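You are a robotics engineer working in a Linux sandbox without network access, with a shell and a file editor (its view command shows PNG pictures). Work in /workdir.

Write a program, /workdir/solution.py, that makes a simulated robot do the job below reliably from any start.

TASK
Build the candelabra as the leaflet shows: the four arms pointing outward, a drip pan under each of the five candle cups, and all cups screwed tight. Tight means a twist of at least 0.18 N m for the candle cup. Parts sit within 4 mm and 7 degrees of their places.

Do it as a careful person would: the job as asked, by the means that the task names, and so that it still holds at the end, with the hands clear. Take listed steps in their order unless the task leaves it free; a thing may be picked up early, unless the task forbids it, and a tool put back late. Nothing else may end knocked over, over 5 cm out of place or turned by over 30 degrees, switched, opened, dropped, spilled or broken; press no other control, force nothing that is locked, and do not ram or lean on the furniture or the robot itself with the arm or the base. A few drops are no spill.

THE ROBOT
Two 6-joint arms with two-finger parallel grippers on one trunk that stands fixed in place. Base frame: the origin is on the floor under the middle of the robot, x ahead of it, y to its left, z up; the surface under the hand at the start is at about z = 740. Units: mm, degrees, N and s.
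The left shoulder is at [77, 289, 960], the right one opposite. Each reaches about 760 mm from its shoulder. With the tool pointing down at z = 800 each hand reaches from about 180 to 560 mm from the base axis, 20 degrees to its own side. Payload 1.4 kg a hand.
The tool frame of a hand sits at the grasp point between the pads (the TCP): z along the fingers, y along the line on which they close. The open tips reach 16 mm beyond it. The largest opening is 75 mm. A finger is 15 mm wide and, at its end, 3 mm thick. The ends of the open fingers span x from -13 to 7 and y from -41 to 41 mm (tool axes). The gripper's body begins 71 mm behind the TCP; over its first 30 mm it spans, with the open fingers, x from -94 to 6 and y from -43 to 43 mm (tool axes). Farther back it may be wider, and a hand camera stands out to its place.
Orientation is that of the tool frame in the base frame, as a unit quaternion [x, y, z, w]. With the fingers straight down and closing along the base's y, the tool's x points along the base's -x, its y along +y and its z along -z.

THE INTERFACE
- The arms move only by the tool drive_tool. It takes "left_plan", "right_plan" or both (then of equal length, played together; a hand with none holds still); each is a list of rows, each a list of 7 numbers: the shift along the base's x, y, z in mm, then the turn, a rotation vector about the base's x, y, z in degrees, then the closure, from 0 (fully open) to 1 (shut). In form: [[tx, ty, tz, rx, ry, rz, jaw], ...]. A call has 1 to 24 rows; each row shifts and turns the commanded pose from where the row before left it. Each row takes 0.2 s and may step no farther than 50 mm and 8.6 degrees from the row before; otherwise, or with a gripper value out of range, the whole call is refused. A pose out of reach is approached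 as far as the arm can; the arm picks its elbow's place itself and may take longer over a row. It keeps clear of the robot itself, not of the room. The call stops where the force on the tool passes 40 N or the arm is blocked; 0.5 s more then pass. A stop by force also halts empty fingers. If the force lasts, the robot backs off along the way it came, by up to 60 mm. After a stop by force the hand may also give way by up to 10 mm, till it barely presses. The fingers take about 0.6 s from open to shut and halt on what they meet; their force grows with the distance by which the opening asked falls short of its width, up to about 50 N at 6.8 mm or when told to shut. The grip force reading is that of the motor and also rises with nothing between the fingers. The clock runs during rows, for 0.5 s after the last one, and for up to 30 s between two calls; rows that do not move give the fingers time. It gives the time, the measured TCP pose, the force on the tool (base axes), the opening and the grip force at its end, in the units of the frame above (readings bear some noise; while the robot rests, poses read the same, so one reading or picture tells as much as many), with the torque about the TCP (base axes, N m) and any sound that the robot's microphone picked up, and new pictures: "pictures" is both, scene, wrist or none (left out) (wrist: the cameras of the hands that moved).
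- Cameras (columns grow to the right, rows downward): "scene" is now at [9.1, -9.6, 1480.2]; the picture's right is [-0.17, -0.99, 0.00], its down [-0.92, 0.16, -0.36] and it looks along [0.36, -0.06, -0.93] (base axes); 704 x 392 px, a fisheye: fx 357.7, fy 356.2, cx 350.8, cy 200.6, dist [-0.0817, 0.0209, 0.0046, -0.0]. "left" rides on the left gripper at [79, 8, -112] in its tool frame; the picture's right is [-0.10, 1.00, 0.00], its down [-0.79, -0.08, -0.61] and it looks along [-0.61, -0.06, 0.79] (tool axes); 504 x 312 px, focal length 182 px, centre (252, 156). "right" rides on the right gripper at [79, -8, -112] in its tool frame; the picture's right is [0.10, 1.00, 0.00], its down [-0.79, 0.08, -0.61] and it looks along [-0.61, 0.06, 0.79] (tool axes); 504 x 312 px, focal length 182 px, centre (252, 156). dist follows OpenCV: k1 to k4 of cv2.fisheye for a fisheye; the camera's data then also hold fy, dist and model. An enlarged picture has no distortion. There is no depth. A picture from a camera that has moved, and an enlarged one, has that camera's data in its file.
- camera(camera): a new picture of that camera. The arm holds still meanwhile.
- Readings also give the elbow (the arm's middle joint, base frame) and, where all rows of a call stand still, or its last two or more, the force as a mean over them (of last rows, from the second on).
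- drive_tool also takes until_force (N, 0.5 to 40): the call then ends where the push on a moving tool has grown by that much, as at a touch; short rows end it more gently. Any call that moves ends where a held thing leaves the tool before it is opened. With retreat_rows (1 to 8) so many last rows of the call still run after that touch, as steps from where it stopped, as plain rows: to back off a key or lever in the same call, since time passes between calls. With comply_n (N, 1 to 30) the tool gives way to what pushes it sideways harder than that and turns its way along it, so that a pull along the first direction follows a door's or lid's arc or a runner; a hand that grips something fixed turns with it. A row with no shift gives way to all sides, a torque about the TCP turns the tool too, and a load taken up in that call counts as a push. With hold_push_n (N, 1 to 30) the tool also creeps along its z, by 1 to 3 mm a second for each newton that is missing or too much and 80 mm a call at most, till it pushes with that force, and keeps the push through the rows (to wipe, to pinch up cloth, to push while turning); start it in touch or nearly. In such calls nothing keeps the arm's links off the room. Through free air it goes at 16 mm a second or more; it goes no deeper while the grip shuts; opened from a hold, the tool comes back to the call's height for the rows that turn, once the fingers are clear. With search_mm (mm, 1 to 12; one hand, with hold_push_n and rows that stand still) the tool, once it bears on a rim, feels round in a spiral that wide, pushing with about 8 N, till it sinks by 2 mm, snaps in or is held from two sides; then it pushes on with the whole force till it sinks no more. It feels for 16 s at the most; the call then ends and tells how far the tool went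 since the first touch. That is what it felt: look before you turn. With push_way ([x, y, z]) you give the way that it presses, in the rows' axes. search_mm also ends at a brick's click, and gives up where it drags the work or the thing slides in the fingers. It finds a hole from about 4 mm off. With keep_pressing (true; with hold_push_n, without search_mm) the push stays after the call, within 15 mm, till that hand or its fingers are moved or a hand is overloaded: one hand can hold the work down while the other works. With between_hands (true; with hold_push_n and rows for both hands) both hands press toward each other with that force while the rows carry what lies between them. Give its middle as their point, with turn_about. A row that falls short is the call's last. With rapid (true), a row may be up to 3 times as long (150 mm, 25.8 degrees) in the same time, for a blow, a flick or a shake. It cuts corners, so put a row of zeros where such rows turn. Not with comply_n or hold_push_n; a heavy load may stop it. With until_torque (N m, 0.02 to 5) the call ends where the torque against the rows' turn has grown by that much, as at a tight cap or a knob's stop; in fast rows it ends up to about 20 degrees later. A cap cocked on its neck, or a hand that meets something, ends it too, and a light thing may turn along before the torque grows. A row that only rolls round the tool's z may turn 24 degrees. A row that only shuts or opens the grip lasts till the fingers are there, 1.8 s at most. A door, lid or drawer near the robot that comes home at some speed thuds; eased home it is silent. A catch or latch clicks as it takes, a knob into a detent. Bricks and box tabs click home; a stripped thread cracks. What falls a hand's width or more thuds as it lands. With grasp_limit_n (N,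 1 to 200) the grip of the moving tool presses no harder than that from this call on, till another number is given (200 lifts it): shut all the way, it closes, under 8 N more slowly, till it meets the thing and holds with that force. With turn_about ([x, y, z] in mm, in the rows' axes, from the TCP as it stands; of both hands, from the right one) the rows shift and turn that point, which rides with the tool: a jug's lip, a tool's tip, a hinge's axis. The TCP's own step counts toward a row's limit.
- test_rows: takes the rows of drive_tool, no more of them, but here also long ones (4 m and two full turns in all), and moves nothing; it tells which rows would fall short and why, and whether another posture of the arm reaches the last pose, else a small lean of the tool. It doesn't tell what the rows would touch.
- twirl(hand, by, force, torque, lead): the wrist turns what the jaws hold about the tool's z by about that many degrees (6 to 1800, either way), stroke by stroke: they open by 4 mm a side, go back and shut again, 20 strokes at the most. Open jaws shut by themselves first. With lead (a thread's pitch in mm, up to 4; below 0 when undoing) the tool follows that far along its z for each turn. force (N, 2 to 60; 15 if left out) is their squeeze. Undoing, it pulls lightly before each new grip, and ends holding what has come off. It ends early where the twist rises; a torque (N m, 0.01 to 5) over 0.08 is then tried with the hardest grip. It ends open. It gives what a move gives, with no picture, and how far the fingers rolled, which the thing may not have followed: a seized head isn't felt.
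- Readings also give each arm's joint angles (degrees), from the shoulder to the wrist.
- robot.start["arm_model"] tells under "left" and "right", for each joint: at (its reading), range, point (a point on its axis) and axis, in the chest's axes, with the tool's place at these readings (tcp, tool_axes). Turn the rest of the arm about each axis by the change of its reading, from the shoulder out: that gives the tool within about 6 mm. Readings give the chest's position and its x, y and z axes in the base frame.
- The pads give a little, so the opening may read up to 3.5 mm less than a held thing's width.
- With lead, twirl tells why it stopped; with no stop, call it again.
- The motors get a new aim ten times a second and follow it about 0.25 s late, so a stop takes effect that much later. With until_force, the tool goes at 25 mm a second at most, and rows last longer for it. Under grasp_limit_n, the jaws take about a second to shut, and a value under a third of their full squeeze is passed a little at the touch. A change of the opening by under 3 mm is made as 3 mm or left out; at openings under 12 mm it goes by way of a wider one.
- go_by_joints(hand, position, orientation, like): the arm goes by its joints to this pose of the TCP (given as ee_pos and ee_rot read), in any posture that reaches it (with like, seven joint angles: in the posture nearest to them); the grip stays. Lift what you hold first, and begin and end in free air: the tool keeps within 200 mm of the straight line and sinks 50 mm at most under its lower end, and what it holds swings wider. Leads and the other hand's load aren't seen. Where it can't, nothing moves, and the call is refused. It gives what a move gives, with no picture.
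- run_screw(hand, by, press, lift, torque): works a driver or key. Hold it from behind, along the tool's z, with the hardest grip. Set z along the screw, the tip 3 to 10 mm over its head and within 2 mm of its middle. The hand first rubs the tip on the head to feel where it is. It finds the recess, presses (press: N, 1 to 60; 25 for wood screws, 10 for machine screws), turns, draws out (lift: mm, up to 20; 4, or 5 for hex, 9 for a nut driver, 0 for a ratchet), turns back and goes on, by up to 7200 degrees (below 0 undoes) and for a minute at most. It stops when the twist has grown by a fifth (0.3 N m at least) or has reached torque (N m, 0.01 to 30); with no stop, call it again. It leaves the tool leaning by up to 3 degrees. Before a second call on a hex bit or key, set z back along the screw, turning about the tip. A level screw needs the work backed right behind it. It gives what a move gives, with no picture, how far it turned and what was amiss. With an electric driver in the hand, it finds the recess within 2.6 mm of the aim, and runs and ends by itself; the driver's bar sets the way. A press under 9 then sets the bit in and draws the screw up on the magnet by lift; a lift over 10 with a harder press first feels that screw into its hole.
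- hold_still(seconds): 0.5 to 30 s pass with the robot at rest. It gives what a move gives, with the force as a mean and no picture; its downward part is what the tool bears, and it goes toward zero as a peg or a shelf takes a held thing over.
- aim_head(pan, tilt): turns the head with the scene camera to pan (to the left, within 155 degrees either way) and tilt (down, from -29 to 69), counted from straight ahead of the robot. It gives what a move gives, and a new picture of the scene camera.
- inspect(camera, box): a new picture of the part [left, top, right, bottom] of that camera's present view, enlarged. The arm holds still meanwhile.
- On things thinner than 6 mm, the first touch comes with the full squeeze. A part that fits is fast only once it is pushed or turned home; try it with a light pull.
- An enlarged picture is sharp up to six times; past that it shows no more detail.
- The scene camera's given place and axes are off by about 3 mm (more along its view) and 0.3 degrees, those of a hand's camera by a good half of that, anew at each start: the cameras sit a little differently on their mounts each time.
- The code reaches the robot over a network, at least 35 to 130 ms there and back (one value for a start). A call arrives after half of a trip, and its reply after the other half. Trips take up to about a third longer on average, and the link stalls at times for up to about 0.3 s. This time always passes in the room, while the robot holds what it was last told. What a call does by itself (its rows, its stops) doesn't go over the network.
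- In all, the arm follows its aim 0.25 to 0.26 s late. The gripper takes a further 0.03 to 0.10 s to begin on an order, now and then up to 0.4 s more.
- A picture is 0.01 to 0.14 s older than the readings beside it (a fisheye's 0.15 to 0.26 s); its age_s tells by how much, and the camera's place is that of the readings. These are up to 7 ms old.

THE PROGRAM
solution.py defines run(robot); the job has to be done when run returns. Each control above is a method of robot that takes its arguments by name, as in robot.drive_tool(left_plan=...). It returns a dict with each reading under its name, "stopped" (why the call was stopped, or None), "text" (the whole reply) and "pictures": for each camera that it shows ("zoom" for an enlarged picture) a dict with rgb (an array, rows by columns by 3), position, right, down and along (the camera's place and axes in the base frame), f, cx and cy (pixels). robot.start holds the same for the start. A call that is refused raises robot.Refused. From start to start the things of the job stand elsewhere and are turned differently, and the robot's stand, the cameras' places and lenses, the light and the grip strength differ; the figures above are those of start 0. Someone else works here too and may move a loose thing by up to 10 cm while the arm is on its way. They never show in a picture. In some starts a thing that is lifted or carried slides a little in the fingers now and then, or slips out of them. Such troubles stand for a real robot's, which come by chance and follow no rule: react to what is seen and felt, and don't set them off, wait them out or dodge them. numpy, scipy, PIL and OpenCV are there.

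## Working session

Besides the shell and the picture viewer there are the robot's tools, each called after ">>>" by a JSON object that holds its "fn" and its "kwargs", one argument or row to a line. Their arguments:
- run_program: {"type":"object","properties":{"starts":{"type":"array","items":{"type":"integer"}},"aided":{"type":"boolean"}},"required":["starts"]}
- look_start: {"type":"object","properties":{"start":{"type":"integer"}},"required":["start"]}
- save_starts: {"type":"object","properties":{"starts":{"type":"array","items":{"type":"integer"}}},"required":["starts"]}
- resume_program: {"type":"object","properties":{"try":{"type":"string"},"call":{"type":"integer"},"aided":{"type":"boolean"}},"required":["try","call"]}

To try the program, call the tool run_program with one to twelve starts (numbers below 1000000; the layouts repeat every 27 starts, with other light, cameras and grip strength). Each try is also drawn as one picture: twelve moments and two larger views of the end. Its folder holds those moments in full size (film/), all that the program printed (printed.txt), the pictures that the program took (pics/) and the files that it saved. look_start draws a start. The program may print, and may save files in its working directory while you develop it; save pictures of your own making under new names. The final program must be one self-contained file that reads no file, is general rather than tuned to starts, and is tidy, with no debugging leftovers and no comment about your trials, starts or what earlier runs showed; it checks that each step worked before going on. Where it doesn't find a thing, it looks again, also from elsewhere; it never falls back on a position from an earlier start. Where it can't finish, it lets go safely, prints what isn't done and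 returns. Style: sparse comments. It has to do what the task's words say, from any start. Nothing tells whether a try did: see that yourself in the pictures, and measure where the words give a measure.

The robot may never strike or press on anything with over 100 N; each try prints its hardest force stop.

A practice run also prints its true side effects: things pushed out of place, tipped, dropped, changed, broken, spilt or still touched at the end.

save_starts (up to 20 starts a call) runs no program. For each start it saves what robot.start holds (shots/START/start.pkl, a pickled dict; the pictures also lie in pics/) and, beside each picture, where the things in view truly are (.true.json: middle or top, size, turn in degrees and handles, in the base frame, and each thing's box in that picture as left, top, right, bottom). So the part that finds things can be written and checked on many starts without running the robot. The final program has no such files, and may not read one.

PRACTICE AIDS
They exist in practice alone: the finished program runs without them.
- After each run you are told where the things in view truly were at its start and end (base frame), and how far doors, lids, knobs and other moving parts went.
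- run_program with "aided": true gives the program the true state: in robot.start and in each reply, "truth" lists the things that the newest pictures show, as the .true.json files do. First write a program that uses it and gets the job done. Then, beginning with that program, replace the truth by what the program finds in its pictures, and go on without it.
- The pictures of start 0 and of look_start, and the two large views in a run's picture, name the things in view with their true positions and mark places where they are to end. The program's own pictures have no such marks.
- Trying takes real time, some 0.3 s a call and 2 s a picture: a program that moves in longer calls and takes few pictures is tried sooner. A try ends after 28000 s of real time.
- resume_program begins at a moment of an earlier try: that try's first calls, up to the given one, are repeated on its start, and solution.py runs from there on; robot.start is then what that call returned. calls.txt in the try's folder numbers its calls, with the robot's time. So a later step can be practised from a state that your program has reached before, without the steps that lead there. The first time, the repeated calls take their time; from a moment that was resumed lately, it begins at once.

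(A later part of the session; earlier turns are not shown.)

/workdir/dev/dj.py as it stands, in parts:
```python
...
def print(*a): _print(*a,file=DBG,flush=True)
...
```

View /tmp/m.png

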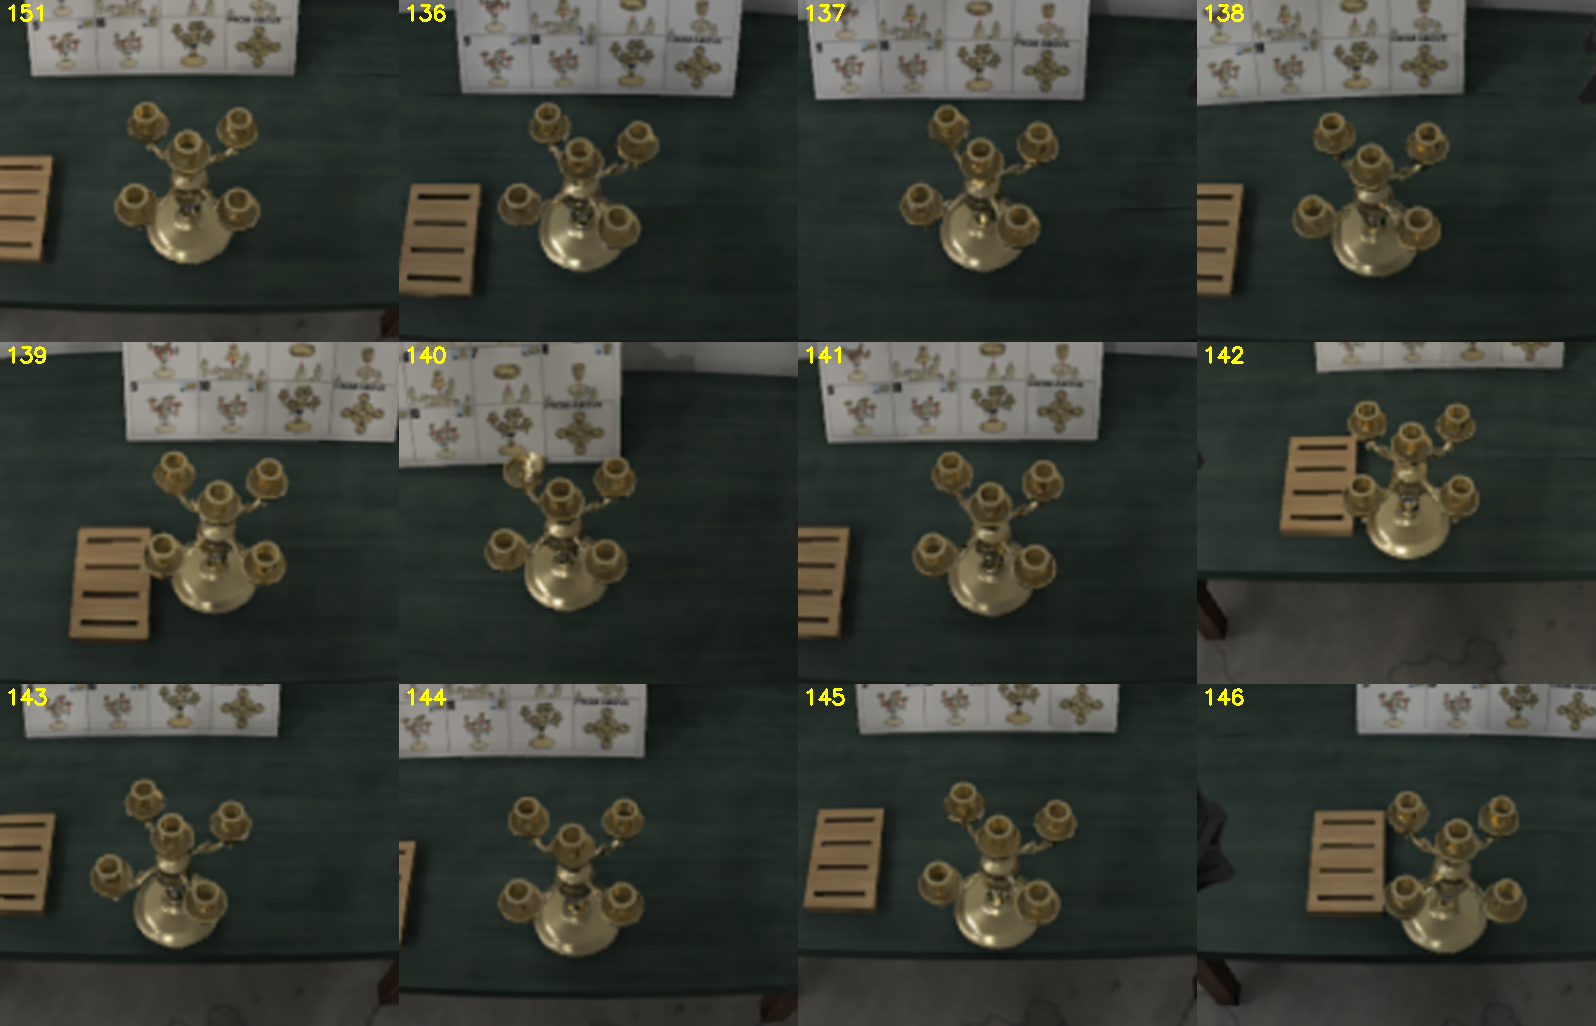

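```bash
cd /workdir/runs/048_start140; sed -n '1005,1028p' calls.txt | tr '\n' ';'; echo; python3 - <<'E'
import cv2,numpy as np,glob
fs=sorted((int(f.split('/')[-1].split('_')[0]),f) for f in glob.glob('pics/*_zoom.png'))
fs=[x for x in fs if x[0]<1084][-9:]; ims=[]
for n,f in fs:
    im=cv2.imread(f); cv2.putText(im,str(n),(5,20),0,0.7,(0,255,255),2); ims.append(cv2.resize(im,(504,312)))
cv2.imwrite('/tmp/m.png',np.vstack([np.hstack(ims[i:i+3]) for i in (0,3,6)]))
E
cd /workdir; md5sum solution.py dev/clean_c.py runs/048_start146/solution.py
```

```text
1005 1212.4 s drive_tool;1006 1217.9 s drive_tool;1007 1223.3 s drive_tool;1008 1228.7 s drive_tool;1009 1232.2 s drive_tool;1010 1233.0 s drive_tool;1011 1233.8 s drive_tool;1012 1234.5 s drive_tool;1013 1235.5 s drive_tool;1014 1236.2 s drive_tool;1015 1237.4 s drive_tool;1016 1238.1 s drive_tool;1017 1238.9 s drive_tool;1018 1241.0 s drive_tool;1019 1244.1 s drive_tool;1020 1245.4 s drive_tool;1021 1245.5 s inspect;1022 1245.6 s inspect;1023 1245.7 s inspect;1024 1246.0 s inspect;1025 1250.2 s drive_tool;1026 1255.6 s drive_tool;1027 1256.6 s aim_head;1028 1256.7 s inspect;
af458c4b2375cea99de6dbb3bae68a6b  solution.py
af458c4b2375cea99de6dbb3bae68a6b  dev/clean_c.py
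af458c4b2375cea99de6dbb3bae68a6b  runs/048_start146/solution.py
```

View /tmp/m.png

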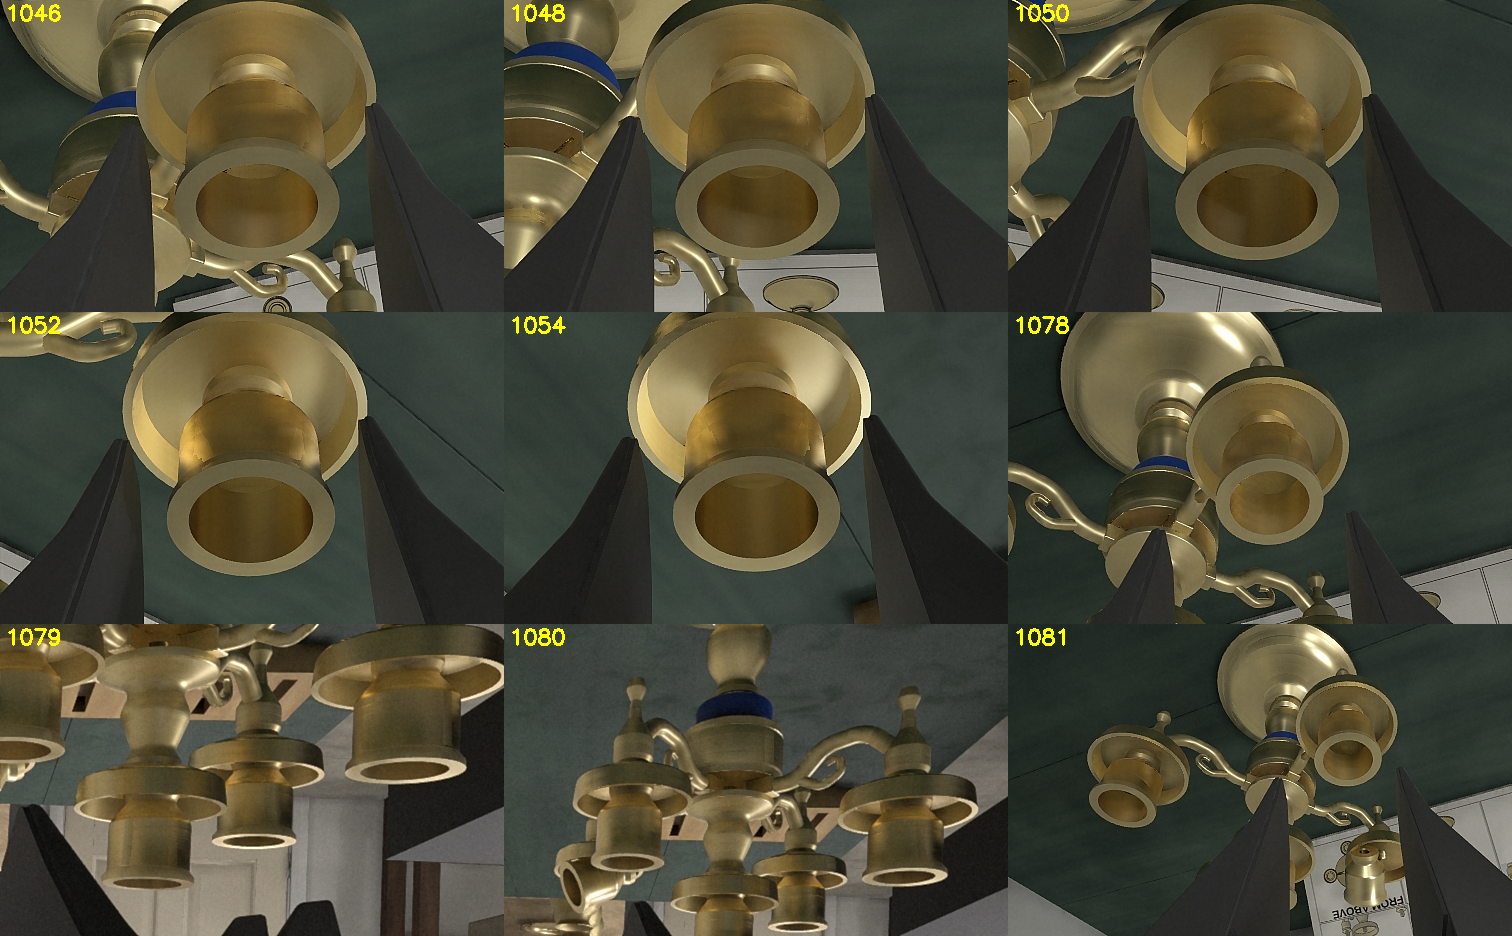

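```bash
cd /workdir/runs/048_start140; sed -n '68,89p' calls.txt | tr '\n' ';'; echo; python3 - <<'E'
import cv2,numpy as np,glob,json
fs=sorted((int(f.split('/')[-1].split('_')[0]),f) for f in glob.glob('pics/*_zoom.png'))
sel=[x for x in fs if 78<=x[0]<103][-4:]+[x for x in fs if 103<x[0]<=111]
print([n for n,_ in sel]); ims=[]
for n,f in sel[:12]:
    im=cv2.resize(cv2.imread(f),(420,260)); cv2.putText(im,str(n),(5,20),0,0.7,(0,255,255),2); ims.append(im)
while len(ims)<12: ims.append(ims[0]*0)
cv2.imwrite('/tmp/m.png',np.vstack([np.hstack(ims[i:i+4]) for i in (0,4,8)]))
E
```

```text
68 71.8 s drive_tool;69 72.6 s drive_tool;70 74.6 s drive_tool;71 75.9 s drive_tool;72 76.0 s inspect;73 82.1 s drive_tool;74 83.2 s drive_tool;75 88.5 s drive_tool;76 90.1 s drive_tool;77 90.1 s inspect;78 91.7 s drive_tool;79 91.7 s inspect;80 93.1 s drive_tool;81 94.3 s drive_tool;82 96.2 s drive_tool;83 96.3 s inspect;84 98.4 s drive_tool;85 103.7 s drive_tool;86 104.5 s drive_tool;87 108.6 s drive_tool;88 109.7 s aim_head;89 109.7 s inspect;
[83, 90, 92, 97, 104, 105, 106, 107, 108, 109, 110, 111]
```

View /tmp/m.png

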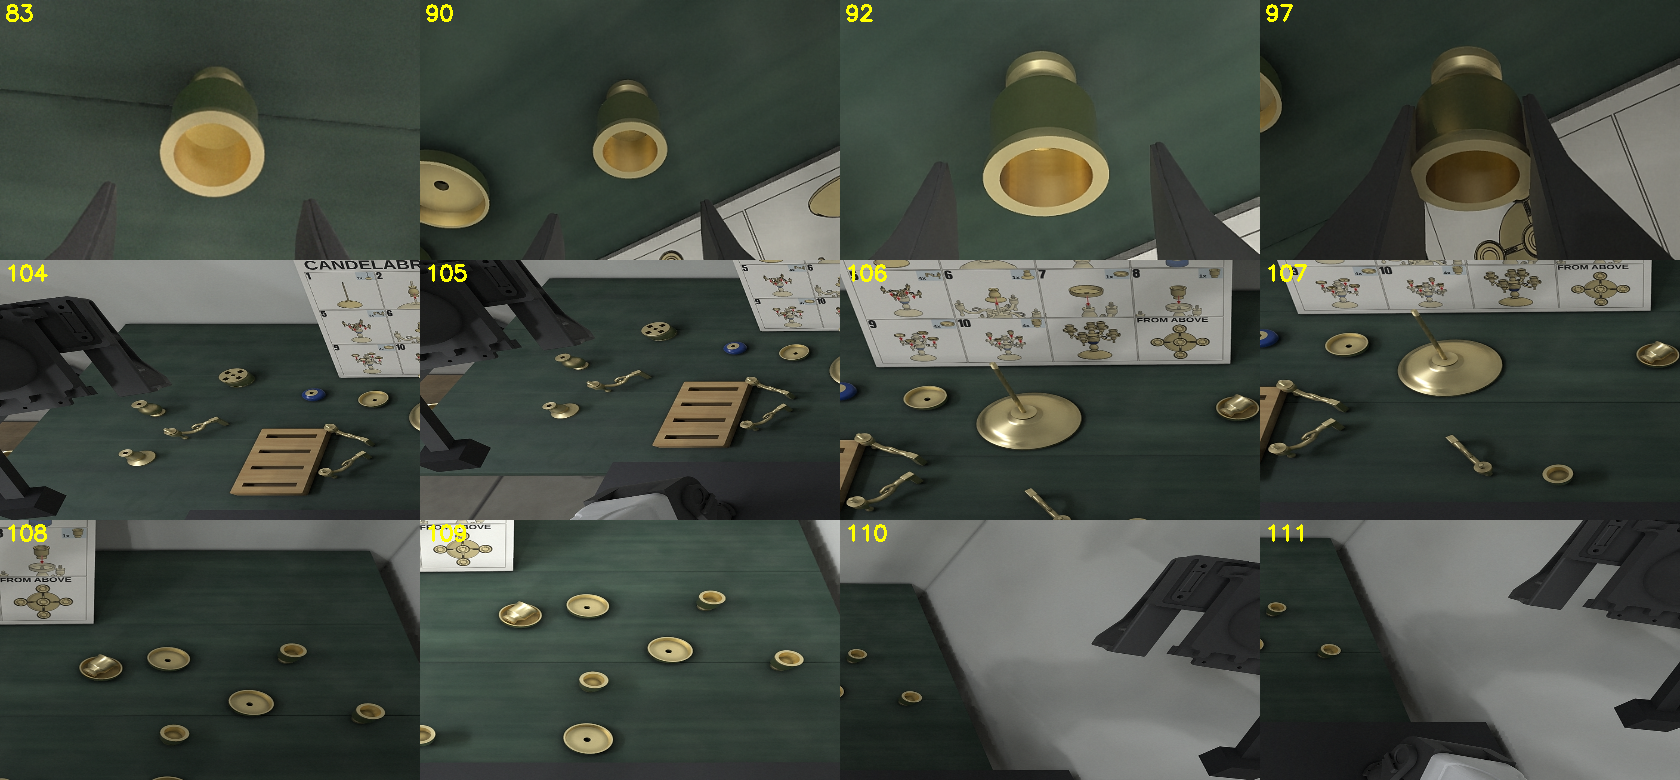

